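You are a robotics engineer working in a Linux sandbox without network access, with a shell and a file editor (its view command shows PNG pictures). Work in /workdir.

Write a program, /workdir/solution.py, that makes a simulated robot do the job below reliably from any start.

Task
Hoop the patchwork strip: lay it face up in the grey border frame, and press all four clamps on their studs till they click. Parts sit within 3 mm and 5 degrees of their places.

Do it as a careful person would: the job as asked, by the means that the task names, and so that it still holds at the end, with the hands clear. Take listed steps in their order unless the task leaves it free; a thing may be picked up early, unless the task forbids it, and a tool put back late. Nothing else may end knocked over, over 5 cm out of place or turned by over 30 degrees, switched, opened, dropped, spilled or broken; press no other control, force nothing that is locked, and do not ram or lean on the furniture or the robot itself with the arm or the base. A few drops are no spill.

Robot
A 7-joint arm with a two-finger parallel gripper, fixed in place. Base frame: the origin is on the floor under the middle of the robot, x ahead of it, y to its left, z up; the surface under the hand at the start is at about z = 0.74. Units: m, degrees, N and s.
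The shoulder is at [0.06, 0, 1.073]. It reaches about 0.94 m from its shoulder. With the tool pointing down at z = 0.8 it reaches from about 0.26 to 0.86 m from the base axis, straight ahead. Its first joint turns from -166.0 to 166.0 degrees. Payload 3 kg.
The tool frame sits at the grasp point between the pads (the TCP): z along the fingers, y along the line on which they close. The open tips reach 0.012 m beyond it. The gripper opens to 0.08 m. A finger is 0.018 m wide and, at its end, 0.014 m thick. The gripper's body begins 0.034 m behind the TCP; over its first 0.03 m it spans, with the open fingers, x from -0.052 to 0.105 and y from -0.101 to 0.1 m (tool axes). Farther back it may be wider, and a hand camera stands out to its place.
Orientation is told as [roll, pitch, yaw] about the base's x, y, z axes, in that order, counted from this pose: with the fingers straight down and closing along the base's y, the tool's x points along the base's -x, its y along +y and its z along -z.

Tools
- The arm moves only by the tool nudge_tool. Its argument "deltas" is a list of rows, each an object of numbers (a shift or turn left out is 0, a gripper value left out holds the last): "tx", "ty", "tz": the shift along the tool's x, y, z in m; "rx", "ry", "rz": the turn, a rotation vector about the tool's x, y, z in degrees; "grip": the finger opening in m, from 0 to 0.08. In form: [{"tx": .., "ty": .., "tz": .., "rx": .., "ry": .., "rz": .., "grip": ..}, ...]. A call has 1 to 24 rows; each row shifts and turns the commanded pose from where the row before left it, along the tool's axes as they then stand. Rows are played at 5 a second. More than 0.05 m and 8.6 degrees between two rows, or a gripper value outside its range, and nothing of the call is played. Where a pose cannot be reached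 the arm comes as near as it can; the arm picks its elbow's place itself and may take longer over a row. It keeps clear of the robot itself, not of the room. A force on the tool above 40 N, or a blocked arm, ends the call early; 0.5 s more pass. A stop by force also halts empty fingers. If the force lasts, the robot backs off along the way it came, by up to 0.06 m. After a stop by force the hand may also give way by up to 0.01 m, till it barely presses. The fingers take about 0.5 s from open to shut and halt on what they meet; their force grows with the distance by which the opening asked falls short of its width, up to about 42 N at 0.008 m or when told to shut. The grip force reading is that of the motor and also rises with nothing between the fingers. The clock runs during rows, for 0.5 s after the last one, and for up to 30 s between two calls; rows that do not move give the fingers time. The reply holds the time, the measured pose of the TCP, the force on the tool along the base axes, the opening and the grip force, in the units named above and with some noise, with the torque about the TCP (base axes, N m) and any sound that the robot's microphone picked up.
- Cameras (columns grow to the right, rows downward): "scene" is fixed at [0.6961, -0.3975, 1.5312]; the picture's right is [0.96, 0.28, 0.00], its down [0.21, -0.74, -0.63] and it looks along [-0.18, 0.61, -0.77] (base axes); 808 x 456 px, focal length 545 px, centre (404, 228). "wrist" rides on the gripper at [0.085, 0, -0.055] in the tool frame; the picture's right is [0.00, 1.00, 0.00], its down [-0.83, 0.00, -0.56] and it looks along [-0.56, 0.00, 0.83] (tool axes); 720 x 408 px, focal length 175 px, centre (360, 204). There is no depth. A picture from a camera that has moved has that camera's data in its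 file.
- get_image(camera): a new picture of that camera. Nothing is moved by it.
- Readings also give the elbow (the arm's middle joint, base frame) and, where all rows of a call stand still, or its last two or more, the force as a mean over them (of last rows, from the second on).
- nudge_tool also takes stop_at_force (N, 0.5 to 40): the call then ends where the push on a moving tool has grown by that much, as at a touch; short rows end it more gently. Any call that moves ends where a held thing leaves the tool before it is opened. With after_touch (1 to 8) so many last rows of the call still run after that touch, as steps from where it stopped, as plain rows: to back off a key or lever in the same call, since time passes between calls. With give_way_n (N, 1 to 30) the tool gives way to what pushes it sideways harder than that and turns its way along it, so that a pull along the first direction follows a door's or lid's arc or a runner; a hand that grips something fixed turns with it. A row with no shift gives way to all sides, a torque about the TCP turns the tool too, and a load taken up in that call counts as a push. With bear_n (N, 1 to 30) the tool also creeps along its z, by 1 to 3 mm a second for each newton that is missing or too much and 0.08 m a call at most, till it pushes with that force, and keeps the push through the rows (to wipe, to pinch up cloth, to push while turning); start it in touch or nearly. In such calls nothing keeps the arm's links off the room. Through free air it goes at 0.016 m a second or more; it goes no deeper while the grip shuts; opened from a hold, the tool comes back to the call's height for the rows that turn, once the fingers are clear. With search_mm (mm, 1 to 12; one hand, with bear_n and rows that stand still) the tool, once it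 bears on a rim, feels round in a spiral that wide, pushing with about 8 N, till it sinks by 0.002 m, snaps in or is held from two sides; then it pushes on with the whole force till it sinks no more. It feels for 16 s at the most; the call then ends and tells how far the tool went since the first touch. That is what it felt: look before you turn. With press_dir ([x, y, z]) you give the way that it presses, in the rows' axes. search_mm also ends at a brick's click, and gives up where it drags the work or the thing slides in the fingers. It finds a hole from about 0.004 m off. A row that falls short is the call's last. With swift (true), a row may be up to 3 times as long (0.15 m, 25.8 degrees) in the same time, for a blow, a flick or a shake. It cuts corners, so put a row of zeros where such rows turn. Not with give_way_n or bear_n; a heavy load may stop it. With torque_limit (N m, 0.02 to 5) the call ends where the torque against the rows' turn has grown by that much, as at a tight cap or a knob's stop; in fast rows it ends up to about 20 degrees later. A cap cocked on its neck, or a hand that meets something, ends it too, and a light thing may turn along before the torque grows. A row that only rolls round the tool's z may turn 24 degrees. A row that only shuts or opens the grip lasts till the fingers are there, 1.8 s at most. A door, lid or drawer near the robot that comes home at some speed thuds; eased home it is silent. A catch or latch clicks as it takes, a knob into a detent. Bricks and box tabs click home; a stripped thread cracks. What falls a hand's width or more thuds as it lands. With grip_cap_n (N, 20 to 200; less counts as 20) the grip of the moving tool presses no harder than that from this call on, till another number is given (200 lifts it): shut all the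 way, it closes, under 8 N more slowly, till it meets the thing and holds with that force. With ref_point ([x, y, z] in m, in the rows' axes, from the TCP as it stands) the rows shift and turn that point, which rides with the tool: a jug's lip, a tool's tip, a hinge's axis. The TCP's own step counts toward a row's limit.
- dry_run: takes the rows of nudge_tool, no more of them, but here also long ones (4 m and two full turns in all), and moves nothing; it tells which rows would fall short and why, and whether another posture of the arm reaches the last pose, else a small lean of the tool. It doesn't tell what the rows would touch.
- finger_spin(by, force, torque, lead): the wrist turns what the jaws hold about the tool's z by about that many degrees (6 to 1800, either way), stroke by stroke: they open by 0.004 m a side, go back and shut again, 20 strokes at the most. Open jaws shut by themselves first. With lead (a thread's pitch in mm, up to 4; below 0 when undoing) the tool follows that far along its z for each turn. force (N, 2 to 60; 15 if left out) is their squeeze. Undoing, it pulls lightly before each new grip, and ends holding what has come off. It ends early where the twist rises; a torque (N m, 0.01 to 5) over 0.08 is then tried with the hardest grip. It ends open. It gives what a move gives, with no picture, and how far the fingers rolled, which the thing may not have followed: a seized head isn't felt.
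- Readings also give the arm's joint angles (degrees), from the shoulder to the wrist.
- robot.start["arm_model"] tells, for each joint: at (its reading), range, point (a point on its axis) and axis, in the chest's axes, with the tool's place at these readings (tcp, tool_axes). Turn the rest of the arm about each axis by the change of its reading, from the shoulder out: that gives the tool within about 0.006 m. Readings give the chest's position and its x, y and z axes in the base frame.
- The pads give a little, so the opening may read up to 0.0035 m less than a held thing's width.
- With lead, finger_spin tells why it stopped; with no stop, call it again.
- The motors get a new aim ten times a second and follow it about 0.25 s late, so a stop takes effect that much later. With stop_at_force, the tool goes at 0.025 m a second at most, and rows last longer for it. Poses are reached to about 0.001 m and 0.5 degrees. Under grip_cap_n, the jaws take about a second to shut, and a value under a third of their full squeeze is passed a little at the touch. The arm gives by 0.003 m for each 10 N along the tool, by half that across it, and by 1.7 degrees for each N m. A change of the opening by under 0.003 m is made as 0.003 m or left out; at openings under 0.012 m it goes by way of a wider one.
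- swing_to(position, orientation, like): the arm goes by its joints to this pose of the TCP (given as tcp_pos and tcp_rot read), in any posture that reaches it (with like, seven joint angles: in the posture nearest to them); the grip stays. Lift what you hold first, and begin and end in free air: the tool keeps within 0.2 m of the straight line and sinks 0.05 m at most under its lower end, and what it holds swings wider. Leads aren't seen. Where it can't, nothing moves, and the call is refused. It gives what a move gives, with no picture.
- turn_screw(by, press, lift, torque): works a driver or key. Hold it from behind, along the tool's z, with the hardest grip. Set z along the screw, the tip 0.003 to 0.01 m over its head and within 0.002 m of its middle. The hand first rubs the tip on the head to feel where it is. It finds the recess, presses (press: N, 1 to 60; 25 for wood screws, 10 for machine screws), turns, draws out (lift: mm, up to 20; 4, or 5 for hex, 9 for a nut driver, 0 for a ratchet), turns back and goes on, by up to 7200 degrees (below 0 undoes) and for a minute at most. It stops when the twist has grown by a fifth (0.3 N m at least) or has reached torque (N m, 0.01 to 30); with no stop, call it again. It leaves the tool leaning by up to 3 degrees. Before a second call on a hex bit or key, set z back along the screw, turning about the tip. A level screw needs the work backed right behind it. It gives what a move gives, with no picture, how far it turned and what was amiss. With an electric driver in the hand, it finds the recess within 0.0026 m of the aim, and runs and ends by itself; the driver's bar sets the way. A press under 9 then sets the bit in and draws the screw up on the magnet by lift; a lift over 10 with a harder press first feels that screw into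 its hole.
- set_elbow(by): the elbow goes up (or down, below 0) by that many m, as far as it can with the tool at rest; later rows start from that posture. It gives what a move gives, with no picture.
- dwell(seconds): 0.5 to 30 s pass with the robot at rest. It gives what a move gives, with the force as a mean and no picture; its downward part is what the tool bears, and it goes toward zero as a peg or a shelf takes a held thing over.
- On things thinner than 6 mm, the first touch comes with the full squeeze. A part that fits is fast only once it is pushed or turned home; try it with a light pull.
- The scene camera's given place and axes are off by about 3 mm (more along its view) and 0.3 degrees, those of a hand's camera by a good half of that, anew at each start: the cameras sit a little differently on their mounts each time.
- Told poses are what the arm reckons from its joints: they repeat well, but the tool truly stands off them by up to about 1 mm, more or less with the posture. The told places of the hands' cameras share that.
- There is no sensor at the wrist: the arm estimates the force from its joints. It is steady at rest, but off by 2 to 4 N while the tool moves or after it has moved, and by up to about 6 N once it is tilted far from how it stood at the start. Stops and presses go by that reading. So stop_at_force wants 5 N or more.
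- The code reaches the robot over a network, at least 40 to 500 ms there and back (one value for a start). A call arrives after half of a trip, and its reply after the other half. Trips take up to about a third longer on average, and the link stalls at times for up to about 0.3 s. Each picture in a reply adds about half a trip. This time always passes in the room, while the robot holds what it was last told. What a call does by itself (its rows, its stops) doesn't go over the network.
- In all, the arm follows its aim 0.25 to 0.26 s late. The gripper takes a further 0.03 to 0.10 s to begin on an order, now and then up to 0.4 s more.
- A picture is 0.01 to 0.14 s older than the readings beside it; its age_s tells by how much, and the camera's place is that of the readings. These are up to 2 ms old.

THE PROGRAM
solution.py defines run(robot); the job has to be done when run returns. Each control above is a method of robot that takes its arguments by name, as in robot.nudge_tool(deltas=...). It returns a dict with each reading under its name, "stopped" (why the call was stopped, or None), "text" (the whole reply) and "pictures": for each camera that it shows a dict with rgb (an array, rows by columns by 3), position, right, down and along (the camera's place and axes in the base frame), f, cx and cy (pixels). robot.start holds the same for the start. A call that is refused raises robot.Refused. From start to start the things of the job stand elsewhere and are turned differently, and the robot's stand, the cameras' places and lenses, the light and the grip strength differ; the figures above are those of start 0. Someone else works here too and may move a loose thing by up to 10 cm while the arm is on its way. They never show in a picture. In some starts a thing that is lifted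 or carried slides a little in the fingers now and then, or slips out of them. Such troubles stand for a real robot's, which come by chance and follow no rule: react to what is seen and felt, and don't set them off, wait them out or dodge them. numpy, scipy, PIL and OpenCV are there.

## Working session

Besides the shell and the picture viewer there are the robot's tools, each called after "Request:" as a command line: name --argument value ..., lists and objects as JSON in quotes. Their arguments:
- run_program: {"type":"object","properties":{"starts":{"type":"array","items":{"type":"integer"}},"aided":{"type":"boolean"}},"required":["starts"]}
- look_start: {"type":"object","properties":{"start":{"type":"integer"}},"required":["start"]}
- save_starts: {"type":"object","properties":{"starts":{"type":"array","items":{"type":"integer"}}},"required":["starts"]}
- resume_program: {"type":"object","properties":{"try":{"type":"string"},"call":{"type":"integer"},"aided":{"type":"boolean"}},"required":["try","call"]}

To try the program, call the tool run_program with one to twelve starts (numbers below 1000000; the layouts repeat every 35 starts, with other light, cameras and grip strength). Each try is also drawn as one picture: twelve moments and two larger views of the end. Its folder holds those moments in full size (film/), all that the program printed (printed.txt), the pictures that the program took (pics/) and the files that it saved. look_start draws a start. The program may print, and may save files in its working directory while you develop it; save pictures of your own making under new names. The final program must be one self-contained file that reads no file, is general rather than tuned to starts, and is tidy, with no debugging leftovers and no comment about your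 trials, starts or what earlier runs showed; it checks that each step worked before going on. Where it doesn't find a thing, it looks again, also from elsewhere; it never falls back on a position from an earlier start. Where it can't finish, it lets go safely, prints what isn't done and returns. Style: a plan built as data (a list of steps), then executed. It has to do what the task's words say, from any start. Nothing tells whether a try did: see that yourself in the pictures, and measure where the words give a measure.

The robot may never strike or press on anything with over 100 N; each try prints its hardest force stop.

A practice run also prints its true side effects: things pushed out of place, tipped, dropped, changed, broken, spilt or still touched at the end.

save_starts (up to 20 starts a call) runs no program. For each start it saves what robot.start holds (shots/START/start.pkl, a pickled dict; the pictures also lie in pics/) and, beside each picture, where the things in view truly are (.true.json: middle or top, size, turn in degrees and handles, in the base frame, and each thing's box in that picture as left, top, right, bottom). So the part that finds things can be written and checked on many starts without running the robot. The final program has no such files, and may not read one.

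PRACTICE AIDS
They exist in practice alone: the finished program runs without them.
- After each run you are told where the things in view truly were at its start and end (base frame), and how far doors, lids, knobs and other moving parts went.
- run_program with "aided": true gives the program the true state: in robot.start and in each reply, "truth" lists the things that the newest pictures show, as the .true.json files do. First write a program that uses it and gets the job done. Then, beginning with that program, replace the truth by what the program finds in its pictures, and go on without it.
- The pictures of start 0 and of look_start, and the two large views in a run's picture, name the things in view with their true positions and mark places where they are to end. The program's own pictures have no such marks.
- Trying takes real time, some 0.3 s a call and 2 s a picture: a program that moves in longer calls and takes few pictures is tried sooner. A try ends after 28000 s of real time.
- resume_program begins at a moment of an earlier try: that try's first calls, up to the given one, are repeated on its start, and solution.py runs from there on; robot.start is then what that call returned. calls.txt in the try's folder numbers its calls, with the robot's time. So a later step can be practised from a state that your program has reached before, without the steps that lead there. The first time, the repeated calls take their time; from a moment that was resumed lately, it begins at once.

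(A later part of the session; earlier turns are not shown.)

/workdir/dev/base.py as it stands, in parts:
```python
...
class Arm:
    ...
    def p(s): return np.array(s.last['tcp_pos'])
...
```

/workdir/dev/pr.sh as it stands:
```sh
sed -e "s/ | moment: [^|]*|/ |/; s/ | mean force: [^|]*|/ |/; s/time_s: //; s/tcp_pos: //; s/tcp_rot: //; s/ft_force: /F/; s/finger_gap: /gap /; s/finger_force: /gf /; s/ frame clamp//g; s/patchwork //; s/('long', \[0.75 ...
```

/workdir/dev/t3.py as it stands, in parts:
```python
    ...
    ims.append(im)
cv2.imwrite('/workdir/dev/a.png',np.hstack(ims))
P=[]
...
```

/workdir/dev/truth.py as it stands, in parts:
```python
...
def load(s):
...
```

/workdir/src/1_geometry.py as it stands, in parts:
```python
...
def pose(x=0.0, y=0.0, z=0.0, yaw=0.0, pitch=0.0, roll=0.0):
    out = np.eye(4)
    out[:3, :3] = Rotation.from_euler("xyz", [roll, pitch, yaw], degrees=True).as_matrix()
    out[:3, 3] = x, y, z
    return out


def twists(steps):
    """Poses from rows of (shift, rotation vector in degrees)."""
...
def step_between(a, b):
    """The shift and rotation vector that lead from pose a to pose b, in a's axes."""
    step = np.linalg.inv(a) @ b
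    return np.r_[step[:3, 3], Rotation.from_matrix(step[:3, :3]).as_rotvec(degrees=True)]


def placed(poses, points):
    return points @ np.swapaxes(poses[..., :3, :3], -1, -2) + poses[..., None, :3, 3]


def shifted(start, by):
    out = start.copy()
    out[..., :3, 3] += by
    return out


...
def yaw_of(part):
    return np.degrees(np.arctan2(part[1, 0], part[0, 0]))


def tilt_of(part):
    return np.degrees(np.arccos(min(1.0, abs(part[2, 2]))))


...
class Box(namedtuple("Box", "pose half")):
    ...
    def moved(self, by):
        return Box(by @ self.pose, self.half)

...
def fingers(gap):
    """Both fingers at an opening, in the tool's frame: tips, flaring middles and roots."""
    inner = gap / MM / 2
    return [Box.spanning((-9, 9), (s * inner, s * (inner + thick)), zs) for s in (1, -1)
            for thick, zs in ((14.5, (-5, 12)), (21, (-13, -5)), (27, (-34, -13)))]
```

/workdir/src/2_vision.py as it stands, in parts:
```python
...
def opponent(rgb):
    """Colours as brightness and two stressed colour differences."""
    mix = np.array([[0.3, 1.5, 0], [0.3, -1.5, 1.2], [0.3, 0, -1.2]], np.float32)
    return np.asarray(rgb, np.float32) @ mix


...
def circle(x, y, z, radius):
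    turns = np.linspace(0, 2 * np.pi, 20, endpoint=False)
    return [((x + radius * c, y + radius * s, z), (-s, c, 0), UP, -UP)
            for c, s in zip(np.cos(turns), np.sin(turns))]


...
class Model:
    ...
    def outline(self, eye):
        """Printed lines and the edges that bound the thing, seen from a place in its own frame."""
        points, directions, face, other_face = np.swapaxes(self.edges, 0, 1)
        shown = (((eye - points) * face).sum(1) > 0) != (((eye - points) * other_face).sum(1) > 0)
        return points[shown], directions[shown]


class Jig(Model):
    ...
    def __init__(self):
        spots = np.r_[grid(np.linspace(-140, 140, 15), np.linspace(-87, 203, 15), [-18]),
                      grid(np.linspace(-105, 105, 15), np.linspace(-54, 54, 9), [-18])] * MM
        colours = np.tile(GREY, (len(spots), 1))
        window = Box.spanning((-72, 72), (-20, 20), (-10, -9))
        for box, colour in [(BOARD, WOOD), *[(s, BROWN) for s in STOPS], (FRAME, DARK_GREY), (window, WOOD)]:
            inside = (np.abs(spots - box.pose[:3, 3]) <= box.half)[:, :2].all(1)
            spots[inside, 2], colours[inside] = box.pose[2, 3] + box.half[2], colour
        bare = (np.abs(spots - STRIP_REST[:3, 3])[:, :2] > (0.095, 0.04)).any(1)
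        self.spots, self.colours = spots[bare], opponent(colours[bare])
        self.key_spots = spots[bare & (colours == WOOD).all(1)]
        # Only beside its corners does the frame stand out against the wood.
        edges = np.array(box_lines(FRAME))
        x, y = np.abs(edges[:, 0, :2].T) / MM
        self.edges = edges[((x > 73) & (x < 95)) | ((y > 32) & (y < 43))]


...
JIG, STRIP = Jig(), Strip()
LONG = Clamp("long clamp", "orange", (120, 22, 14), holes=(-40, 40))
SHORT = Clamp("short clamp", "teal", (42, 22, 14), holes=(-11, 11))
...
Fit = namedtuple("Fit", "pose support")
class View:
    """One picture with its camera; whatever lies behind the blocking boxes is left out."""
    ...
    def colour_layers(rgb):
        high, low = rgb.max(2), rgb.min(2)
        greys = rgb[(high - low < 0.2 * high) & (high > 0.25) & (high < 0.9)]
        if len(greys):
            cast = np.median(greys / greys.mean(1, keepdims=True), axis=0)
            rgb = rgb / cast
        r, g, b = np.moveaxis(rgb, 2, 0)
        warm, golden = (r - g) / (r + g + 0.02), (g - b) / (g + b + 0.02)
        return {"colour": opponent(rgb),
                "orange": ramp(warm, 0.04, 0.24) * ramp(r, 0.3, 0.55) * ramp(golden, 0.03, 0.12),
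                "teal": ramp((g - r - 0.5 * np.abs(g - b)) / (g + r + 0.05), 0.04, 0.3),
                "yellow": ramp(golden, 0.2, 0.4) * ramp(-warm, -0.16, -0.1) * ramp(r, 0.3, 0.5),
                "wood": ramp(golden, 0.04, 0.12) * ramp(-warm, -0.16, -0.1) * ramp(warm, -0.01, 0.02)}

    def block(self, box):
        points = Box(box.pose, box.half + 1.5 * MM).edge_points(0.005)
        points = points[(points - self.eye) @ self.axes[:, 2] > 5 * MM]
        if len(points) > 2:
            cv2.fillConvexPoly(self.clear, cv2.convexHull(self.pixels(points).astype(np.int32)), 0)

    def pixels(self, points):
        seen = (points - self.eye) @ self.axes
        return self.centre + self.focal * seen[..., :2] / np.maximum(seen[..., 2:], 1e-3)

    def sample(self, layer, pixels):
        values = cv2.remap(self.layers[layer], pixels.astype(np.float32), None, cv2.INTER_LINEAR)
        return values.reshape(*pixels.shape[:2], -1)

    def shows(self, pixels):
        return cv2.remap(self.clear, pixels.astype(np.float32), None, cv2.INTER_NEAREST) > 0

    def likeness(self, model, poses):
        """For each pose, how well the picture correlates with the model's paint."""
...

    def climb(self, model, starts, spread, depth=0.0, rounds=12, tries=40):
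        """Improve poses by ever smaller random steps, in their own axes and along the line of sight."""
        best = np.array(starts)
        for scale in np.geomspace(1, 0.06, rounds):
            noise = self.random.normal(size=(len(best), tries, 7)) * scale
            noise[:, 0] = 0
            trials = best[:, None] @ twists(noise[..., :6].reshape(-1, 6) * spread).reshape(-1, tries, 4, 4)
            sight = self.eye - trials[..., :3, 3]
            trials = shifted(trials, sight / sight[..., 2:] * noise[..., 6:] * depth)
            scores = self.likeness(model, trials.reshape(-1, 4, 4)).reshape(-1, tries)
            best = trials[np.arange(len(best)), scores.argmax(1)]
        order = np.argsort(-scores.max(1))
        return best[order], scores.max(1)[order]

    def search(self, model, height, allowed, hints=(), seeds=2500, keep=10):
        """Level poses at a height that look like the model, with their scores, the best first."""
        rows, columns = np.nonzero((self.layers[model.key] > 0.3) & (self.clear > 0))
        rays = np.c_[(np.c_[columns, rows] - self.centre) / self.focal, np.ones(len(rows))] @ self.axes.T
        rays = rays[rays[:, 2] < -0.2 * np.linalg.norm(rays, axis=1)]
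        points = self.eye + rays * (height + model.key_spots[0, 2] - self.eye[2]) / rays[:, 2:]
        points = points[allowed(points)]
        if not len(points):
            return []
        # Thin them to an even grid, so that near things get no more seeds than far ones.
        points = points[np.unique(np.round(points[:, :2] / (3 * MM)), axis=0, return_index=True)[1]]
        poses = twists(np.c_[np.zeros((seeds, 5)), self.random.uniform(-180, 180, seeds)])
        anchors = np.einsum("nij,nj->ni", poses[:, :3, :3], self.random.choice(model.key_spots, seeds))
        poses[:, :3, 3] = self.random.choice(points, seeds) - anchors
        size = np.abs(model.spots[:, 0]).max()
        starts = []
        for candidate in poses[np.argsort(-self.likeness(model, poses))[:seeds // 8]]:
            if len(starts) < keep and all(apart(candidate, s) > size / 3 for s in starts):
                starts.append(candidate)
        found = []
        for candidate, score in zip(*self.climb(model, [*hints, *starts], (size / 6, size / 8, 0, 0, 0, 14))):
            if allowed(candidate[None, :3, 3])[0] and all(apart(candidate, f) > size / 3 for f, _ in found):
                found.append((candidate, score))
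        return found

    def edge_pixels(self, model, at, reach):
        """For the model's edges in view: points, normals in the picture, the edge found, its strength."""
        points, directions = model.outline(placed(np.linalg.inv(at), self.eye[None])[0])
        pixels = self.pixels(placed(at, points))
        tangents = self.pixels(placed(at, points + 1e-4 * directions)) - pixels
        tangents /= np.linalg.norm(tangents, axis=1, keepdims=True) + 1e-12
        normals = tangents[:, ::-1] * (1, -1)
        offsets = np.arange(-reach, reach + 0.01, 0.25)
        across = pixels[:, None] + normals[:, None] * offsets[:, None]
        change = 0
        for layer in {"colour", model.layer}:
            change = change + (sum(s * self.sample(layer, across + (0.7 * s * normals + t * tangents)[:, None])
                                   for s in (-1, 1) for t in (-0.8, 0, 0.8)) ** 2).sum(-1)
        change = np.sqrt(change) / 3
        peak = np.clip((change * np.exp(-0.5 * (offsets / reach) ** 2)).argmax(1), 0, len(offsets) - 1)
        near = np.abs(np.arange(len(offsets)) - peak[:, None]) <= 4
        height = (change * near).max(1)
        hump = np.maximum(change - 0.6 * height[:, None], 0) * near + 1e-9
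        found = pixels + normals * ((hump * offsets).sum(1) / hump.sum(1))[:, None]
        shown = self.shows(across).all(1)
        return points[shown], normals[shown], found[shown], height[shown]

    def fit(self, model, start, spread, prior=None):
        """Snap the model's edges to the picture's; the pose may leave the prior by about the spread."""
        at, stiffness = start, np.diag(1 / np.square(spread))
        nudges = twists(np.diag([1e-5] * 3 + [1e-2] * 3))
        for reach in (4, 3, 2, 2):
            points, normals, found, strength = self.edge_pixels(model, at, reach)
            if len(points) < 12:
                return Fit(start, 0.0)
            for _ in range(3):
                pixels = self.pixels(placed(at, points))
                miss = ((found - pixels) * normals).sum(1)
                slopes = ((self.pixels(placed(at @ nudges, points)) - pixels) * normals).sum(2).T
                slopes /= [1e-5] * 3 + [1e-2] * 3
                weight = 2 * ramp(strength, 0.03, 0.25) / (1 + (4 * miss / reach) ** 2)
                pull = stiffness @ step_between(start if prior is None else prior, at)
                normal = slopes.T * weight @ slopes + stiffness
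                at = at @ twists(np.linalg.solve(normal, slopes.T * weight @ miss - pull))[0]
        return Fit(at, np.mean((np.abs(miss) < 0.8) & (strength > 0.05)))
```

```bash
cd /workdir; cat > dev/t4.py <<'EOF'
import sys,time,pickle; sys.path.insert(0,'/workdir/dev')
exec(open('/workdir/src/1_geometry.py').read()+open('/workdir/src/2_vision.py').read())
for r in ('005','008','009'):
    S=pickle.load(open(f'runs/{r}_start0/shots.pkl','rb'))
    for i,s in enumerate(S):
        print(r,i,s['tag'],s['pic']['rgb'].shape[1],s['last']['tcp_pos'],s['last']['tcp_rot'],s['last']['finger_gap'])
print([ (t['name'],t['centre'],t['yaw']) for t in S[0]['truth']]); print(S[0]['truth'][0])
S=pickle.load(open(f'runs/004_start0/shots.pkl','rb'))
for s in S: print(s.keys(), [ (k,np.round(p['position'],3),np.round(p['along'],2)) for k,p in s['pictures'].items()])
EOF
python dev/t4.py
```

```text
005 0 above strip 720 [0.7526, 0.1862, 0.8295] [0.0, -0.2, 90.1] 0.0699
005 1 at strip 720 [0.7528, 0.1873, 0.7753] [0.5, -0.1, 90.1] 0.0699
005 2 gripped 720 [0.7529, 0.1873, 0.7753] [0.5, -0.1, 90.1] 0.0544
005 3 lifted 720 [0.7522, 0.1866, 0.7996] [0.1, -0.2, 89.6] 0.0544
005 4 over frame 720 [0.6131, 0.1876, 0.7848] [-0.3, 0.2, 90.1] 0.0544
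005 5 touch 720 [0.6135, 0.1864, 0.77] [0.2, 0.0, 89.8] 0.0544
005 6 released 720 [0.6135, 0.1863, 0.77] [0.2, 0.0, 89.8] 0.0614
005 7 up 720 [0.6126, 0.1872, 0.8197] [0.2, 0.0, 89.7] 0.0614
005 8 check 720 [0.673, 0.1875, 0.821] [-0.1, 19.9, 0.2] 0.0795
005 9 long 720 [0.6728, -0.0513, 0.7994] [0.3, 19.9, 0.1] 0.0795
005 10 short 720 [0.6836, 0.3856, 0.786] [0.3, 20.2, 0.2] 0.0795
008 0 touch 720 [0.6134, 0.1869, 0.7717] [0.2, 0.1, 90.2] 0.0
008 1 slid 720 [0.6138, 0.1895, 0.7718] [0.2, 0.1, 90.2] 0.0
008 2 slid back 720 [0.6131, 0.1871, 0.7717] [0.2, 0.1, 90.2] 0.0
008 3 above long 720 [0.6234, -0.051, 0.82] [0.0, 0.1, -34.9] 0.04
008 4 at long 720 [0.6219, -0.0513, 0.7565] [-0.1, 0.1, -34.7] 0.04
008 5 held 720 [0.6217, -0.0513, 0.7563] [-0.1, 0.1, -34.7] 0.0211
008 6 over studs 720 [0.5793, 0.1876, 0.788] [-0.4, 0.2, 90.3] 0.0211
008 7 touch 720 [0.58, 0.1874, 0.776] [0.0, 0.4, 90.2] 0.0211
008 8 pushed 720 [0.5799, 0.1877, 0.7754] [0.0, 0.2, 89.9] 0.0211
008 9 up 720 [0.5775, 0.1855, 0.8093] [0.0, 0.1, 89.9] 0.03
008 10 above short 720 [0.6429, 0.387, 0.82] [0.2, 0.0, 59.9] 0.04
008 11 at short 720 [0.6437, 0.3859, 0.7563] [0.1, -0.2, 60.2] 0.04
008 12 held 720 [0.6436, 0.3858, 0.7563] [0.1, -0.2, 60.2] 0.0211
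008 13 over studs 720 [0.6133, 0.2741, 0.7868] [0.4, 0.0, 0.0] 0.0211
008 14 touch 720 [0.6132, 0.275, 0.7826] [-0.1, -0.1, 0.0] 0.0211
008 15 pushed 720 [0.6145, 0.2741, 0.7817] [-0.2, -0.2, 0.1] 0.0211
008 16 up 720 [0.6134, 0.274, 0.8204] [-0.1, -0.1, -0.1] 0.03
009 0 touch 720 [0.6135, 0.1869, 0.7716] [0.2, 0.1, 90.2] 0.0
009 1 slid 720 [0.6131, 0.1878, 0.7699] [0.2, 0.1, 90.2] 0.0
009 2 slid 720 [0.6137, 0.1891, 0.77] [0.2, 0.1, 90.2] 0.0
009 3 slid 720 [0.6137, 0.1896, 0.77] [0.2, 0.1, 90.2] 0.0
009 4 slid 720 [0.6133, 0.191, 0.77] [0.2, 0.1, 90.2] 0.0
009 5 slid back 720 [0.6141, 0.1847, 0.7701] [0.2, 0.1, 90.2] 0.0
009 6 up 720 [0.6126, 0.1873, 0.8196] [0.0, 0.0, 89.8] 0.0
009 7 over studs 720 [0.5792, 0.189, 0.7851] [-0.1, -0.2, 89.9] 0.0211
009 8 touch 720 [0.5803, 0.1892, 0.7816] [-0.1, 0.3, 90.4] 0.0211
009 9 pushed 720 [0.5793, 0.1864, 0.7734] [0.1, 0.2, 90.1] 0.0211
009 10 pushed 720 [0.5793, 0.1864, 0.7734] [0.1, 0.2, 90.1] 0.0211
009 11 up 720 [0.5789, 0.1892, 0.8196] [0.2, 0.2, 90.1] 0.03
[('patchwork strip', [0.614, 0.186, 0.758], -90.0), ('long frame clamp', [0.755, 0.401, 0.747], -30.0), ('long frame clamp', [0.622, -0.051, 0.747], 145.0), ('short frame clamp', [0.643, 0.386, 0.747], 150.0), ('short frame clamp', [0.856, 0.038, 0.747], 47.0), ('border frame', [0.614, 0.187, 0.758], -90.0), ('number ring', [0.632, -0.143, 0.76], -90.0), ('thumb nut', [0.58, -0.143, 0.762], -90.0), ('parts board', [0.658, -0.143, 0.752], 0.0), ('tension spring', [0.684, -0.143, 0.766], -90.0), ('spring cup', [0.736, -0.143, 0.76], -90.0)]
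{'name': 'patchwork strip', 'centre': [0.614, 0.186, 0.758], 'size': [0.16, 0.055, 0.003], 'yaw': -90.0, 'tilt': 1, 'foot_top_z': [0.755, 0.761]}
dict_keys(['stopped', 'text', 'taken', 'truth', 'pictures']) [('wrist', array([0.528, 0.188, 0.956]), array([ 0.56, -0.  , -0.83]))]
dict_keys(['stopped', 'text', 'taken', 'truth', 'pictures']) [('wrist', array([0.528, 0.188, 0.876]), array([ 0.56, -0.  , -0.83]))]
dict_keys(['stopped', 'text', 'taken', 'truth', 'pictures']) [('wrist', array([0.611, 0.187, 0.902]), array([ 0.24,  0.  , -0.97]))]
dict_keys(['stopped', 'text', 'taken', 'truth', 'pictures']) [('wrist', array([0.558, 0.187, 0.885]), array([ 0.56,  0.  , -0.83]))]
dict_keys(['stopped', 'text', 'taken', 'truth', 'pictures']) [('wrist', array([0.668, 0.187, 0.886]), array([ 0.56,  0.  , -0.83]))]
dict_keys(['stopped', 'text', 'taken', 'truth', 'pictures']) [('wrist', array([0.603, 0.188, 0.832]), array([ 0.76, -0.  , -0.65]))]
dict_keys(['stopped', 'text', 'taken', 'truth', 'pictures']) [('wrist', array([0.753, 0.042, 0.866]), array([ 0.  ,  0.56, -0.83]))]
dict_keys(['stopped', 'text', 'taken', 'truth', 'pictures']) [('wrist', array([ 0.752, -0.018,  0.856]), array([ 0.  ,  0.56, -0.83]))]
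dict_keys(['stopped', 'text', 'taken', 'truth', 'pictures']) [('wrist', array([0.612, 0.042, 0.865]), array([ 0.  ,  0.56, -0.83]))]
```

```bash
cd /workdir; cat > dev/lib.py <<'EOF'
import sys,time,pickle,glob; sys.path.insert(0,'/workdir/dev')
for f in sorted(glob.glob('/workdir/src/[0-9]_*.py')): exec(compile(open(f).read(),f,'exec'))
np.set_printoptions(precision=3,suppress=True,linewidth=200)
def tool(l): return pose(*l['tcp_pos'],*l['tcp_rot'][::-1])@np.diag([-1.,1,-1,1])
def desc(T): return f'({T[0,3]*1e3:.1f},{T[1,3]*1e3:.1f},{T[2,3]*1e3:.1f}) yaw {yaw_of(T):.2f} tilt {tilt_of(T):.2f}'
def overlay(pic,v,items,k=3,crop=None):
    im=cv2.resize(pic['rgb'][...,::-1].copy(),None,fx=k,fy=k,interpolation=cv2.INTER_CUBIC)
    m=cv2.resize(v.clear,None,fx=k,fy=k,interpolation=cv2.INTER_NEAREST)==0
    im[m]=im[m]*0.6+np.array([60,0,60])*0.4
    allp=[]
    for model,T in items:
        pts,n,f,h=v.edge_pixels(model,T,2)
        px=v.pixels(placed(T,pts)); allp.append(px)
        for p,q,hh in zip(px,f,h):
            cv2.circle(im,tuple(np.round((p+.5)*k-.5).astype(int)),1,(0,255,0) if np.linalg.norm(p-q)<.8 and hh>.05 else (0,0,255),-1)
    if crop is None and allp and len(np.vstack(allp)):
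        a=np.vstack(allp); lo=np.maximum(a.min(0)-15,0)*k; hi=(a.max(0)+15)*k
        im=im[int(lo[1]):int(hi[1]),int(lo[0]):int(hi[0])]
    return im
def montage(ims,cols=2,w=800,path='/workdir/dev/a.png'):
    ims=[cv2.resize(i,None,fx=min(w/i.shape[1],0.7*w/i.shape[0]),fy=min(w/i.shape[1],0.7*w/i.shape[0]),interpolation=cv2.INTER_AREA) for i in ims]
    rows=[]
    for i in range(0,len(ims),cols):
        h=max(a.shape[0] for a in ims[i:i+cols]); r=np.zeros((h,w*cols,3),np.uint8)
        for j,a in enumerate(ims[i:i+cols]): r[:a.shape[0],j*w:j*w+a.shape[1]]=a
        rows.append(r)
    cv2.imwrite(path,np.vstack(rows))
EOF
cat > dev/t5.py <<'EOF'
exec(open('/workdir/dev/lib.py').read())
ims=[]
J0=pose(.613,.187,.758,-90)
for r,i,held in (('005',4,STRIP),('005',7,None),('008',6,LONG),('008',13,SHORT),('009',7,LONG),('008',3,None)):
    s=pickle.load(open(f'runs/{r}_start0/shots.pkl','rb'))[i]; T=tool(s['last'])
    bl=[b.moved(T) for b in fingers(s['last']['finger_gap'])+[PALM]]
    tr={t['name'][:5]:t for t in sorted(s['truth'],key=lambda t:-np.linalg.norm(np.array(t['centre'])-T[:3,3]))}
    items=[]; v=View(s['pic'],0,bl)
    m=held or (STRIP if r=='005' else LONG)
    t=tr[{STRIP:'patch',LONG:'long ',SHORT:'short'}[m]]; P=pose(*t['centre'],t['yaw']+(90 if m is SHORT else 0))
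    t0=time.time()
    c,sc=v.climb(m,[P],(.004,.004,0,0,0,3),depth=0.002)
    f=v.fit(m,c[0],(.005,.005,.005,3,3,5)); items.append((m,f.pose))
    print(r,i,m.name,'truth',desc(P),'\n  climb',desc(c[0]),sc,'\n  fit',desc(f.pose),f.support)
    if i!=3:
        im1=overlay(s['pic'],v,items); ims.append(im1)
        v.block(m.box.moved(f.pose))
        f=v.fit(JIG,J0,(.005,.005,.005,.5,.5,3)); items=[(JIG,f.pose)]
        print('  frame truth',tr['borde']['centre'],tr['borde']['yaw'],'fit',desc(f.pose),f.support,time.time()-t0)
    ims.append(overlay(s['pic'],v,items))
montage(ims,3,600)
EOF
python dev/t5.py
```

```text
005 4 strip truth (613.0,187.0,776.0) yaw -90.00 tilt 0.00 
  climb (612.0,187.5,776.6) yaw -89.41 tilt 0.00 [0.882] 
  fit (612.6,185.3,778.6) yaw -90.09 tilt 0.61 1.0
  frame truth [0.613, 0.187, 0.758] -90.0 fit (612.8,187.0,760.3) yaw -90.43 tilt 0.03 0.6666666666666666 0.08746457099914551
005 7 strip truth (613.0,186.0,758.0) yaw -90.00 tilt 0.00 
  climb (613.1,186.2,757.6) yaw -90.08 tilt 0.00 [0.949] 
  fit (613.1,184.0,760.6) yaw -90.12 tilt 0.97 1.0
  frame truth [0.614, 0.187, 0.758] -90.0 fit (613.4,185.0,760.8) yaw -90.16 tilt 0.04 1.0 0.06295323371887207
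008 6 long clamp truth (579.0,188.0,778.0) yaw -90.00 tilt 0.00 
  climb (579.7,185.9,774.5) yaw -91.29 tilt 0.00 [0.549] 
  fit (578.9,184.2,779.3) yaw -89.89 tilt 2.12 0.47058823529411764
  frame truth [0.614, 0.187, 0.758] -90.0 fit (613.6,186.4,760.6) yaw -90.34 tilt 0.03 0.625 0.056551218032836914
008 13 short clamp truth (612.0,275.0,777.0) yaw 180.00 tilt 0.00 
  climb (604.2,274.9,773.4) yaw -179.50 tilt 0.00 [0.754] 
  fit (605.5,275.6,772.3) yaw -177.73 tilt 0.47 0.3835616438356164
  frame truth [0.614, 0.188, 0.758] -90.0 fit (612.3,187.5,760.8) yaw -90.14 tilt 0.07 0.8285714285714286 0.0567474365234375
009 7 long clamp truth (579.0,189.0,777.0) yaw -90.00 tilt 0.00 
  climb (579.4,187.0,772.3) yaw -91.23 tilt 0.00 [0.493] 
  fit (579.2,186.9,777.3) yaw -90.70 tilt 1.35 0.7727272727272727
  frame truth [0.614, 0.187, 0.758] -90.0 fit (612.4,186.5,758.2) yaw -89.72 tilt 0.00 0.3333333333333333 0.05585169792175293
008 3 long clamp truth (622.0,-51.0,747.0) yaw 145.00 tilt 0.00 
  climb (622.1,-50.7,748.2) yaw 144.40 tilt 0.00 [0.934] 
  fit (620.8,-49.7,749.6) yaw 144.57 tilt 0.31 0.98125
```

View /workdir/dev/a.png

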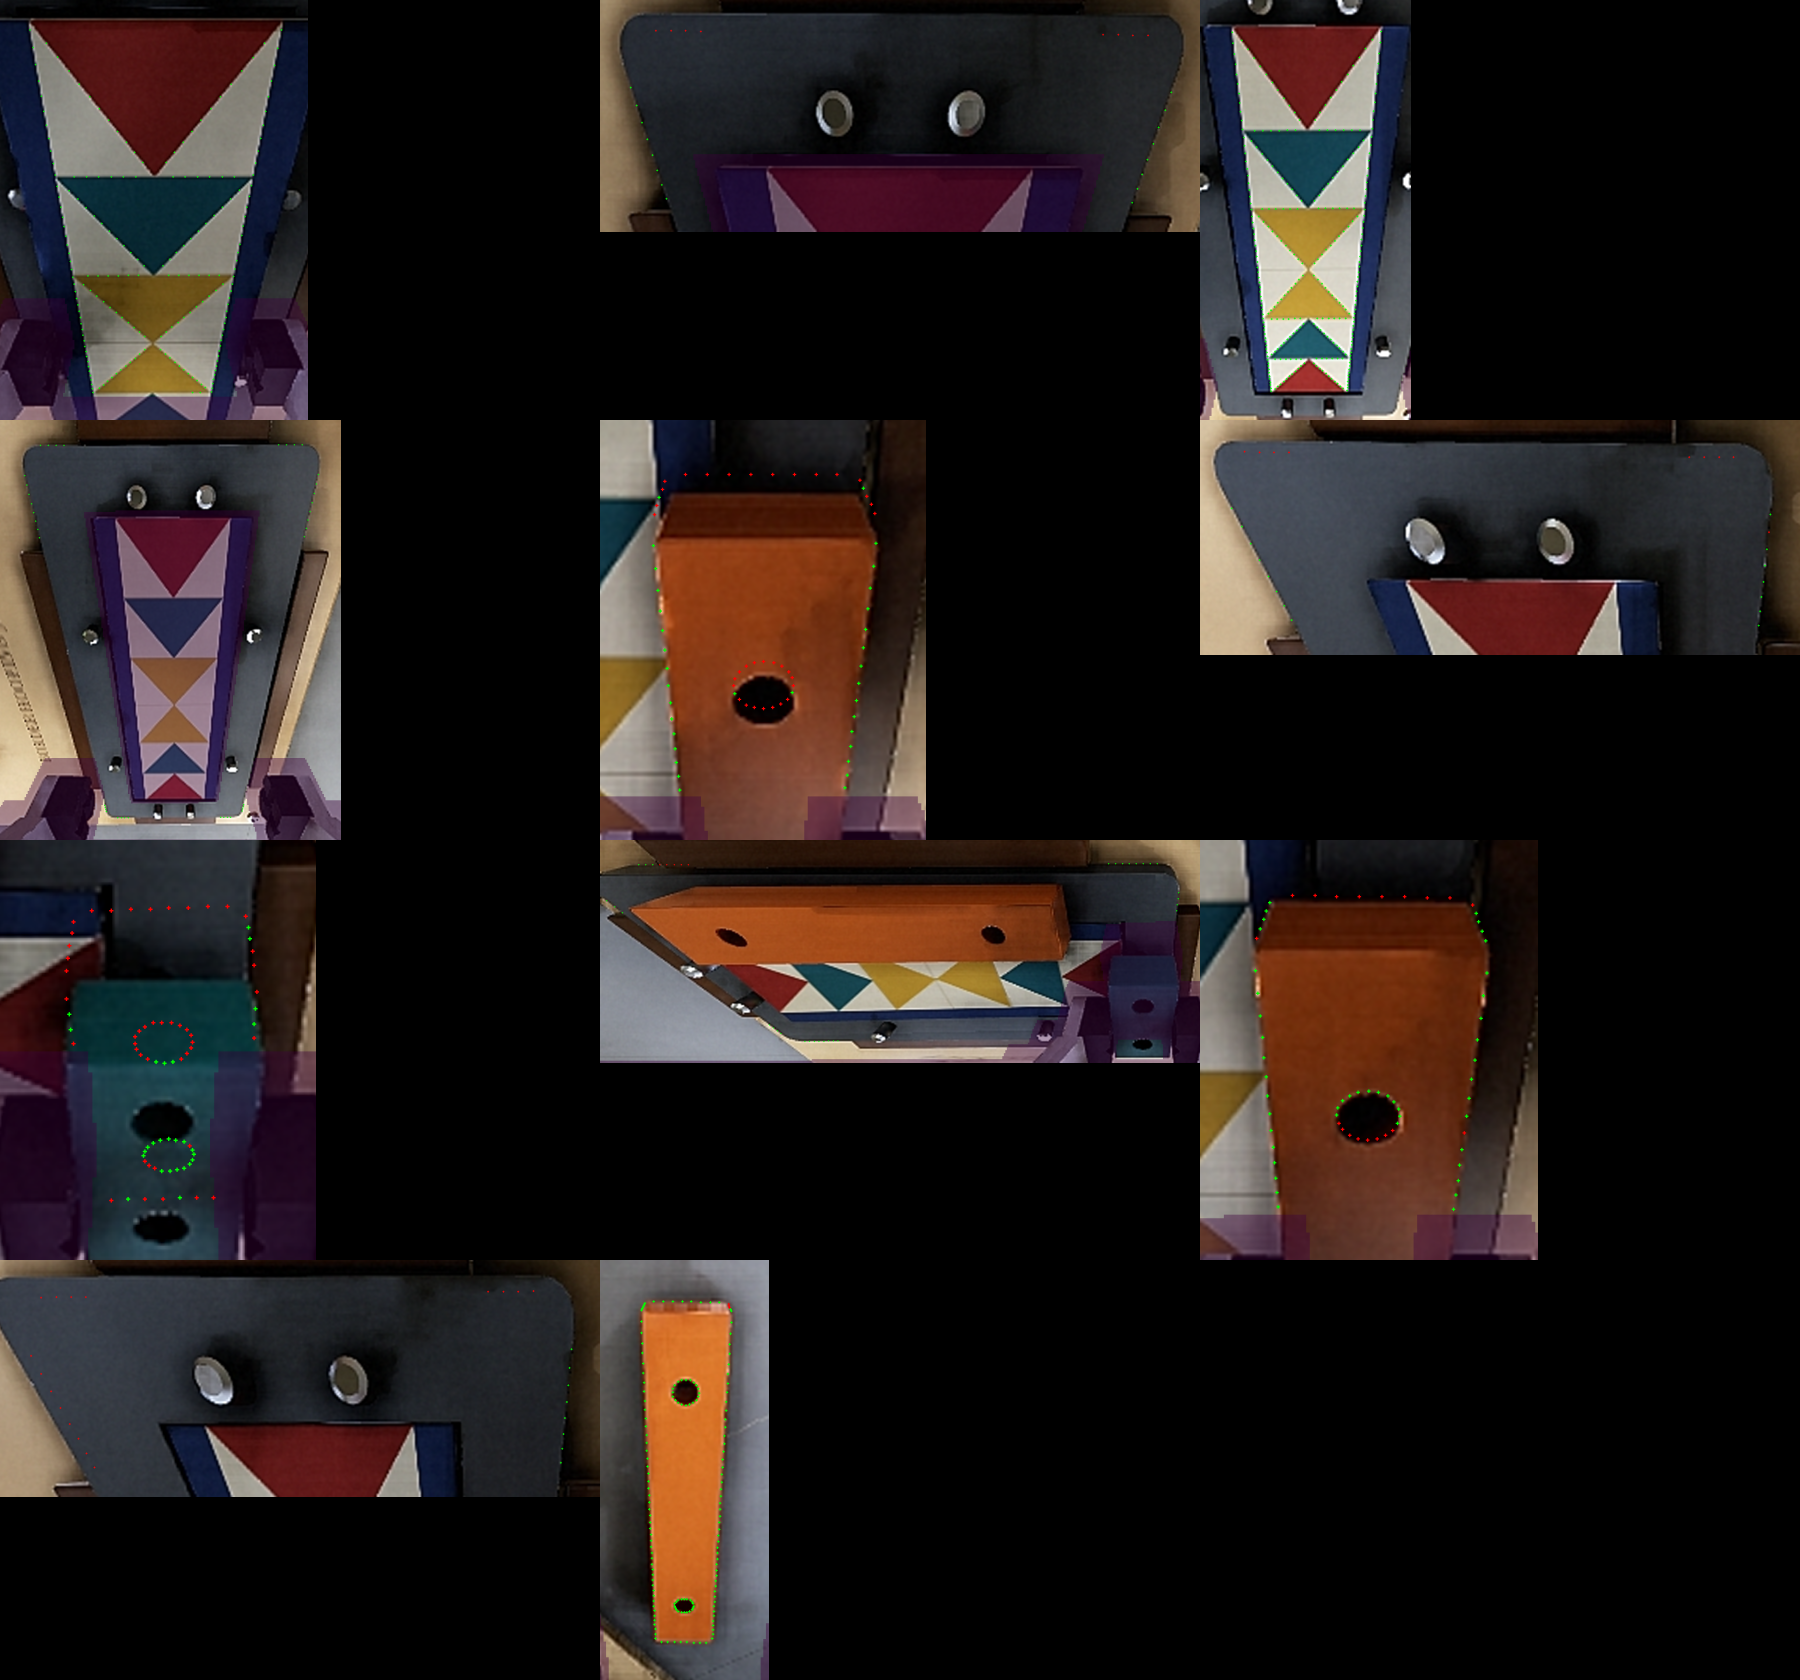

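```bash
cd /workdir; python - <<'EOF'
p='src/2_vision.py'; s=open(p).read()
s=s.replace('''        self.edges = edges[((x > 73) & (x < 95)) | ((y > 32) & (y < 43))]
''','''        studs = [e for stud in STUDS for e in circle(*stud.pose[:2, 3], 7 * MM, 3 * MM)[::2]]
        self.edges = np.r_[edges[((x > 73) & (x < 95)) | ((y > 32) & (y < 43))], studs]
''')
s=s.replace('''    def climb(self, model, starts, spread, depth=0.0, rounds=12, tries=40):
        """Improve poses by ever smaller random steps, in their own axes and along the line of sight."""
        best = np.array(starts)
        for scale in np.geomspace(1, 0.06, rounds):
            noise = self.random.normal(size=(len(best), tries, 7)) * scale
            noise[:, 0] = 0
            trials = best[:, None] @ twists(noise[..., :6].reshape(-1, 6) * spread).reshape(-1, tries, 4, 4)
            sight = self.eye - trials[..., :3, 3]
            trials = shifted(trials, sight / sight[..., 2:] * noise[..., 6:] * depth)
            scores = self.likeness(model, trials.reshape(-1, 4, 4)).reshape(-1, tries)
''','''    def crispness(self, model, poses):
        """For each pose, how much of the model's outline lies on edges in the picture."""
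        points, directions = model.outline(placed(np.linalg.inv(poses[0]), self.eye[None])[0])
        pixels, normals = self.projected_edges(poses, points, directions)
        change = self.sample("soft", pixels + 1.5 * normals) - self.sample("soft", pixels - 1.5 * normals)
        change = np.linalg.norm(change, axis=-1)
        shown = self.shows(pixels)
        return (shown * change / (change + 0.1)).sum(1) / (shown.sum(1) + 10)

    def climb(self, judge, model, starts, spread, depth=0.0, rounds=12, tries=40):
        """Improve poses by ever smaller random steps, in their own axes and along the line of sight."""
        best = np.array(starts)
        for scale in np.geomspace(1, 0.06, rounds):
            noise = self.random.normal(size=(len(best), tries, 7)) * scale
            noise[:, 0] = 0
            trials = best[:, None] @ twists(noise[..., :6].reshape(-1, 6) * spread).reshape(-1, tries, 4, 4)
            sight = self.eye - trials[..., :3, 3]
            trials = shifted(trials, sight / sight[..., 2:] * noise[..., 6:] * depth)
            scores = judge(model, trials.reshape(-1, 4, 4)).reshape(-1, tries)
''')
s=s.replace("self.climb(model, [*hints, *starts], (size / 6, size / 8, 0, 0, 0, 14))","self.climb(self.likeness, model, [*hints, *starts], (size / 6, size / 8, 0, 0, 0, 14))")
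s=s.replace('''    def edge_pixels(self, model, at, reach):
        """For the model's edges in view: points, normals in the picture, the edge found, its strength."""
        points, directions = model.outline(placed(np.linalg.inv(at), self.eye[None])[0])
        pixels = self.pixels(placed(at, points))
        tangents = self.pixels(placed(at, points + 1e-4 * directions)) - pixels
        tangents /= np.linalg.norm(tangents, axis=1, keepdims=True) + 1e-12
        normals = tangents[:, ::-1] * (1, -1)
''','''    def projected_edges(self, poses, points, directions):
        pixels = self.pixels(placed(poses, points))
        tangents = self.pixels(placed(poses, points + 1e-4 * directions)) - pixels
        return pixels, tangents[..., ::-1] * (1, -1) / (np.linalg.norm(tangents, axis=-1, keepdims=True) + 1e-12)

    def edge_pixels(self, model, at, reach):
        """For the model's edges in view: points, normals in the picture, the edge found, its strength."""
        points, directions = model.outline(placed(np.linalg.inv(at), self.eye[None])[0])
        pixels, normals = self.projected_edges(at, points, directions)
        tangents = normals[:, ::-1] * (-1, 1)
''')
s=s.replace('''        return {"colour": opponent(rgb),
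''','''        return {"colour": opponent(rgb),
                "soft": cv2.GaussianBlur(opponent(np.sqrt(rgb + 0.02)), None, 1.0),
''')
s=s.replace('''    def fit(self, model, start, spread, prior=None):
        """Snap the model's edges to the picture's; the pose may leave the prior by about the spread."""
        at, stiffness = start, np.diag(1 / np.square(spread))
''','''    def fit(self, model, prior, spread):
        """Snap the model's edges to the picture's; the pose may leave the prior by about the spread."""
        at = self.climb(self.crispness, model, [prior] * 6, spread)[0][0]
        stiffness = np.diag(1 / np.square(spread))
''')
s=s.replace("for reach in (4, 3, 2, 2):","for reach in (3, 2, 2):").replace("return Fit(start, 0.0)","return Fit(prior, 0.0)").replace("step_between(start if prior is None else prior, at)","step_between(prior, at)")
open(p,'w').write(s)
EOF
cat > dev/t5.py <<'EOF'
exec(open('/workdir/dev/lib.py').read())
ims=[]
J0=pose(.613,.187,.758,-90)
for r,i,held in (('005',4,STRIP),('005',7,None),('008',6,LONG),('008',13,SHORT),('009',7,LONG),('008',3,None)):
    s=pickle.load(open(f'runs/{r}_start0/shots.pkl','rb'))[i]; T=tool(s['last'])
    bl=[b.moved(T) for b in fingers(s['last']['finger_gap'])+[PALM]]
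    tr={t['name'][:5]:t for t in sorted(s['truth'],key=lambda t:-np.linalg.norm(np.array(t['centre'])-T[:3,3]))}
    items=[]; v=View(s['pic'],T[:3,:3]@np.array([-.0015,0,.0027]),bl)
    m=held or (STRIP if r=='005' else LONG)
    t=tr[{STRIP:'patch',LONG:'long ',SHORT:'short'}[m]]; P=pose(*t['centre'],t['yaw']+(90 if m is SHORT else 0))
    t0=time.time()
    f=v.fit(m,P@pose(.004,0,.001,0,2),(.005,.0005,.002,.5,3,.5) if held else (.003,.003,.001,.5,.5,3)); items.append((m,f.pose))
    print(r,i,m.name,'truth',desc(P),'\n  fit',desc(f.pose),f.support)
    if i!=3:
        im1=overlay(s['pic'],v,items); ims.append(im1)
        if held: v.block(m.box.moved(f.pose))
        f=v.fit(JIG,J0,(.0015,.0015,.0005,.1,.1,.7)); items=[(JIG,f.pose)]
        print('  frame truth',tr['borde']['centre'],tr['borde']['yaw'],'fit',desc(f.pose),f.support,time.time()-t0)
    ims.append(overlay(s['pic'],v,items))
montage(ims,4,450)
EOF
python dev/t5.py
```

```text
005 4 strip truth (613.0,187.0,776.0) yaw -90.00 tilt 0.00 
  fit (612.6,186.8,775.9) yaw -90.08 tilt 0.44 1.0
  frame truth [0.613, 0.187, 0.758] -90.0 fit (612.6,186.6,757.8) yaw -90.25 tilt 0.01 0.8043478260869565 0.23971843719482422
005 7 strip truth (613.0,186.0,758.0) yaw -90.00 tilt 0.00 
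  fit (613.1,185.6,757.8) yaw -90.13 tilt 0.71 1.0
  frame truth [0.614, 0.187, 0.758] -90.0 fit (613.4,186.8,758.0) yaw -90.13 tilt 0.02 0.8064516129032258 0.21750736236572266
008 6 long clamp truth (579.0,188.0,778.0) yaw -90.00 tilt 0.00 
  fit (578.9,187.9,778.4) yaw -89.99 tilt 0.39 0.8939393939393939
  frame truth [0.614, 0.187, 0.758] -90.0 fit (613.2,186.8,757.9) yaw -90.08 tilt 0.03 0.828125 0.1408383846282959
008 13 short clamp truth (612.0,275.0,777.0) yaw 180.00 tilt 0.00 
  fit (613.0,274.9,776.5) yaw 179.77 tilt 0.26 0.8636363636363636
  frame truth [0.614, 0.188, 0.758] -90.0 fit (613.9,187.5,758.2) yaw -90.07 tilt 0.01 0.611764705882353 0.12666702270507812
009 7 long clamp truth (579.0,189.0,777.0) yaw -90.00 tilt 0.00 
  fit (579.0,188.8,776.8) yaw -90.45 tilt 1.11 0.9393939393939394
  frame truth [0.614, 0.187, 0.758] -90.0 fit (613.3,186.9,757.9) yaw -90.07 tilt 0.03 0.78125 0.13988971710205078
008 3 long clamp truth (622.0,-51.0,747.0) yaw 145.00 tilt 0.00 
  fit (622.1,-50.7,746.5) yaw 144.59 tilt 0.63 1.0
```

View /workdir/dev/a.png

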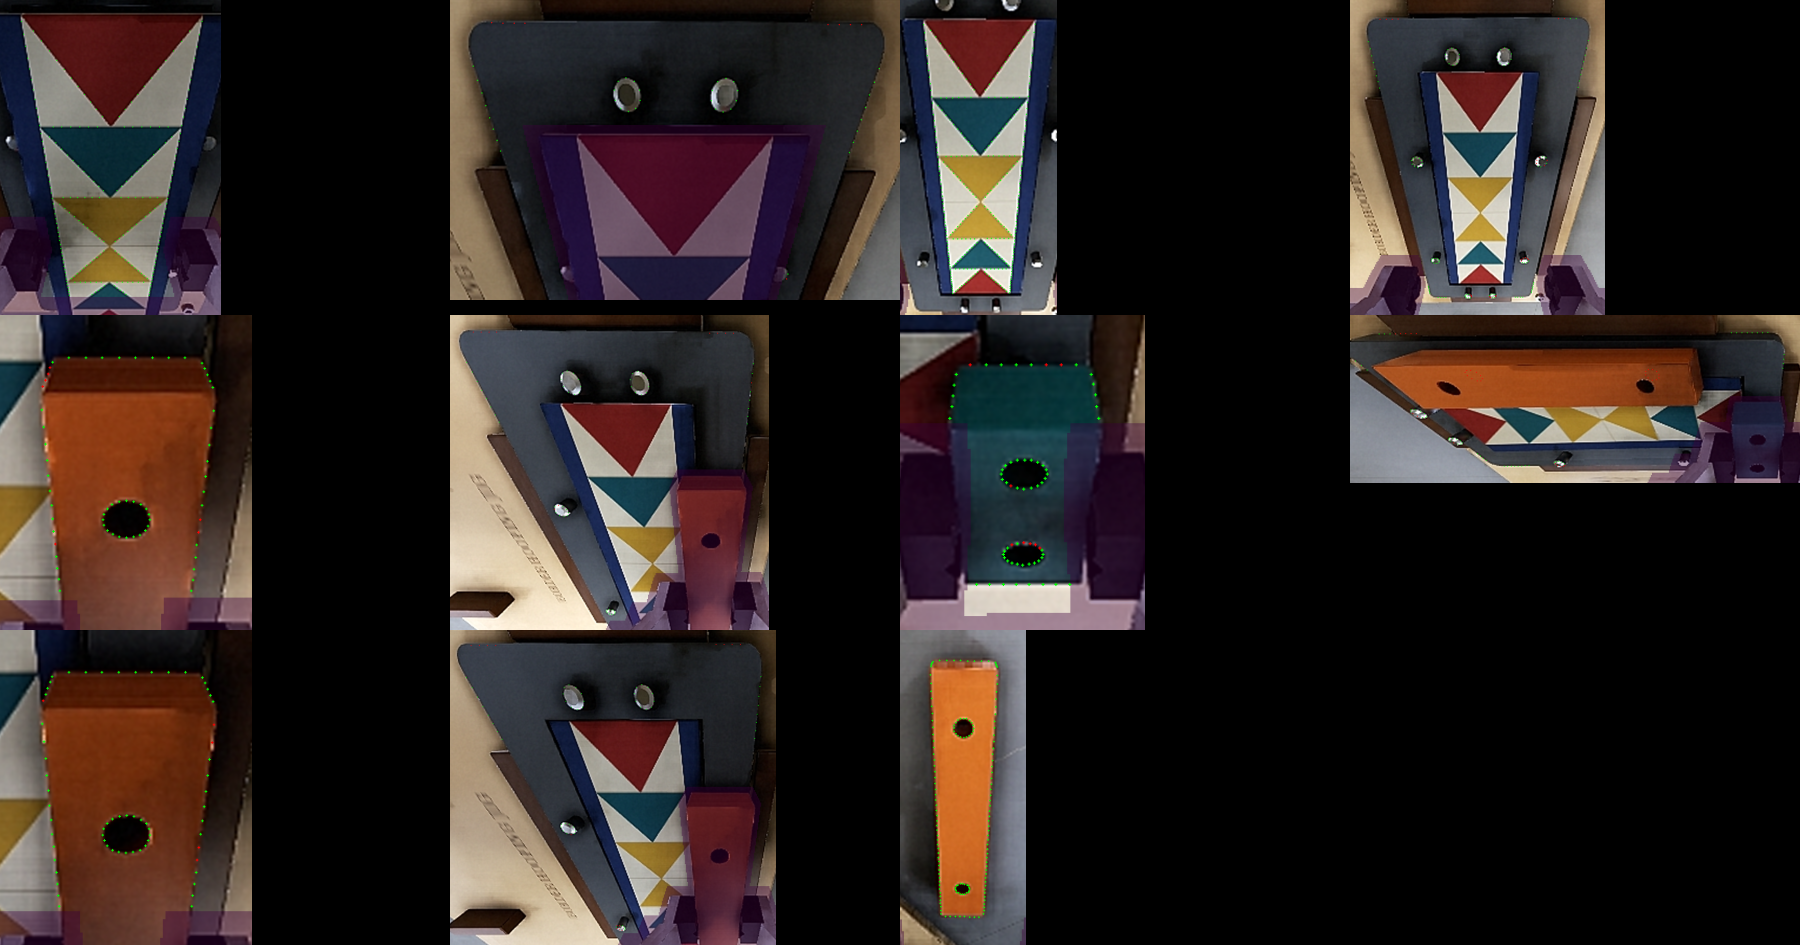

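```bash
cd /workdir; grep '::' runs/009_start0/printed.txt | tail -14 | sed -e "s/ | moment: [^|]*|/ |/" | cut -c1-520; tail -25 solution.py
```

```text
slide back :: time_s: 46.0 | tcp_pos: [0.6141, 0.1847, 0.7701] | tcp_rot: [0.2, 0.1, 90.2] | ft_force: [0.7, 0.4, -0.3] | mean force: [0.74, 0.54, -0.29] | finger_gap: 0.0 | finger_force: 33.0
go [0.6135 0.187  0.82  ] (0, 0, 90) :: time_s: 47.7 | tcp_pos: [0.6126, 0.1873, 0.8196] | tcp_rot: [0.0, 0.0, 89.8] | ft_force: [-1.8, 1.7, -1.1] | finger_gap: 0.0 | finger_force: 32.8
go [ 0.622 -0.051  0.82 ] (0, 0, -35) :: time_s: 51.9 | tcp_pos: [0.6226, -0.051, 0.8195] | tcp_rot: [0.0, -0.2, -35.1] | ft_force: [-1.2, 1.3, 0.0] | finger_gap: 0.04 | finger_force: 0.1
go [ 0.622 -0.051  0.755] (0, 0, -35) :: time_s: 53.4 | tcp_pos: [0.6224, -0.0514, 0.7554] | tcp_rot: [0.2, 0.2, -34.9] | ft_force: [-1.3, 2.9, -1.0] | finger_gap: 0.04 | finger_force: 0.0
grip 0.0 :: time_s: 54.8 | tcp_pos: [0.622, -0.0514, 0.7554] | tcp_rot: [0.2, 0.2, -34.9] | ft_force: [-1.3, 2.8, -1.2] | mean force: [-1.31, 2.95, -1.01] | finger_gap: 0.0211 | finger_force: 41.7
go [ 0.622 -0.051  0.82 ] (0, 0, -35) :: time_s: 56.3 | tcp_pos: [0.6213, -0.051, 0.8191] | tcp_rot: [-0.1, -0.3, -34.9] | ft_force: [-0.5, 0.6, -0.7] | finger_gap: 0.0211 | finger_force: 42.0
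go [0.579 0.189 0.82 ] (0, 0, 90) :: time_s: 60.4 | tcp_pos: [0.5788, 0.1894, 0.8209] | tcp_rot: [0.0, -0.2, 89.9] | ft_force: [-0.6, 0.3, -1.3] | finger_gap: 0.0211 | finger_force: 42.1
go [0.579 0.189 0.785] (0, 0, 90) :: time_s: 62.0 | tcp_pos: [0.5792, 0.189, 0.7851] | tcp_rot: [-0.1, -0.2, 89.9] | ft_force: [-1.1, 0.8, -1.1] | finger_gap: 0.0211 | finger_force: 41.8
go [0.579 0.189 0.768] (0, 0, 90) :: time_s: 64.0 | tcp_pos: [0.5803, 0.1892, 0.7816] | tcp_rot: [-0.1, 0.3, 90.4] | ft_force: [-0.2, 1.3, -0.2] | finger_gap: 0.0211 | finger_force: 42.0 | stopped in row 5: the force on the tool changed by as much as was asked; the commanded pose now lies on the row's line, as far along as the tool got
search :: time_s: 68.7 | tcp_pos: [0.5793, 0.1864, 0.7734] | tcp_rot: [0.1, 0.2, 90.1] | ft_force: [-0.5, 1.4, 0.6] | mean force: [-1.78, 0.67, 7.76] | finger_gap: 0.0211 | finger_force: 42.5 | the tool went since the first touch: [-0.0004, -0.0028, -0.008] | heard: snap | stopped in row 4: it sank and bears again, or is held from two sides; the commanded pose is now the measured one
back :: time_s: 70.7 | tcp_pos: [0.5797, 0.1864, 0.7749] | tcp_rot: [0.1, 0.2, 90.1] | ft_force: [-0.3, 1.5, -2.5] | mean force: [-0.4, 1.55, -2.58] | finger_gap: 0.0211 | finger_force: 41.4
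back :: time_s: 72.0 | tcp_pos: [0.5795, 0.1865, 0.7762] | tcp_rot: [0.1, 0.2, 90.1] | ft_force: [0.1, 2.0, -3.3] | mean force: [0.05, 1.97, -3.2] | finger_gap: 0.0211 | finger_force: 41.8
grip 0.03 :: time_s: 73.1 | tcp_pos: [0.5795, 0.1863, 0.7774] | tcp_rot: [0.1, 0.2, 90.1] | ft_force: [0.3, 1.5, -1.7] | mean force: [0.3, 1.65, -1.93] | finger_gap: 0.03 | finger_force: 0.1
go [0.579 0.189 0.82 ] (0, 0, 90) :: time_s: 74.4 | tcp_pos: [0.5789, 0.1892, 0.8196] | tcp_rot: [0.2, 0.2, 90.1] | ft_force: [-0.6, -0.3, -1.7] | finger_gap: 0.03 | finger_force: 0.0
    a.go((fx,fy,0.82),(0,0,90),step=0.02)
    a.shot('up')
    # long clamp
    c=(0.622,-0.051); yaw=145-180
    a.go((*c,0.82),(0,0,yaw),grip=0.04)
    a.go((*c,0.755),(0,0,yaw),step=0.02)
    a.grip(0.0,grip_cap_n=200)
    a.go((*c,0.82),(0,0,yaw),step=0.02)
    t=(fx-0.0345,fy+0.002)
    a.go((*t,0.82),(0,0,90))
    a.go((*t,0.785),(0,0,90),step=0.01)
    a.shot('over studs')
    a.go((*t,0.768),(0,0,90),step=0.002,stop_at_force=6)
    a.shot('touch')
    a.raw([{}]*4,'search',bear_n=25,search_mm=4); print(a.last['text'])
    a.shot('pushed')
    for i in range(6):
        if a.last['stopped'] or 'snap' in a.last['text']: break
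        a.raw([{'tz':0.001},{'tz':0.001},{},{}],'push')
    a.shot('pushed')
    a.raw([{'tz':-0.002},{},{}],'back')
    a.raw([{'tz':-0.002},{},{}],'back')
    a.grip(0.03)
    a.go((*t,0.82),(0,0,90),step=0.02)
    a.shot('up')
```

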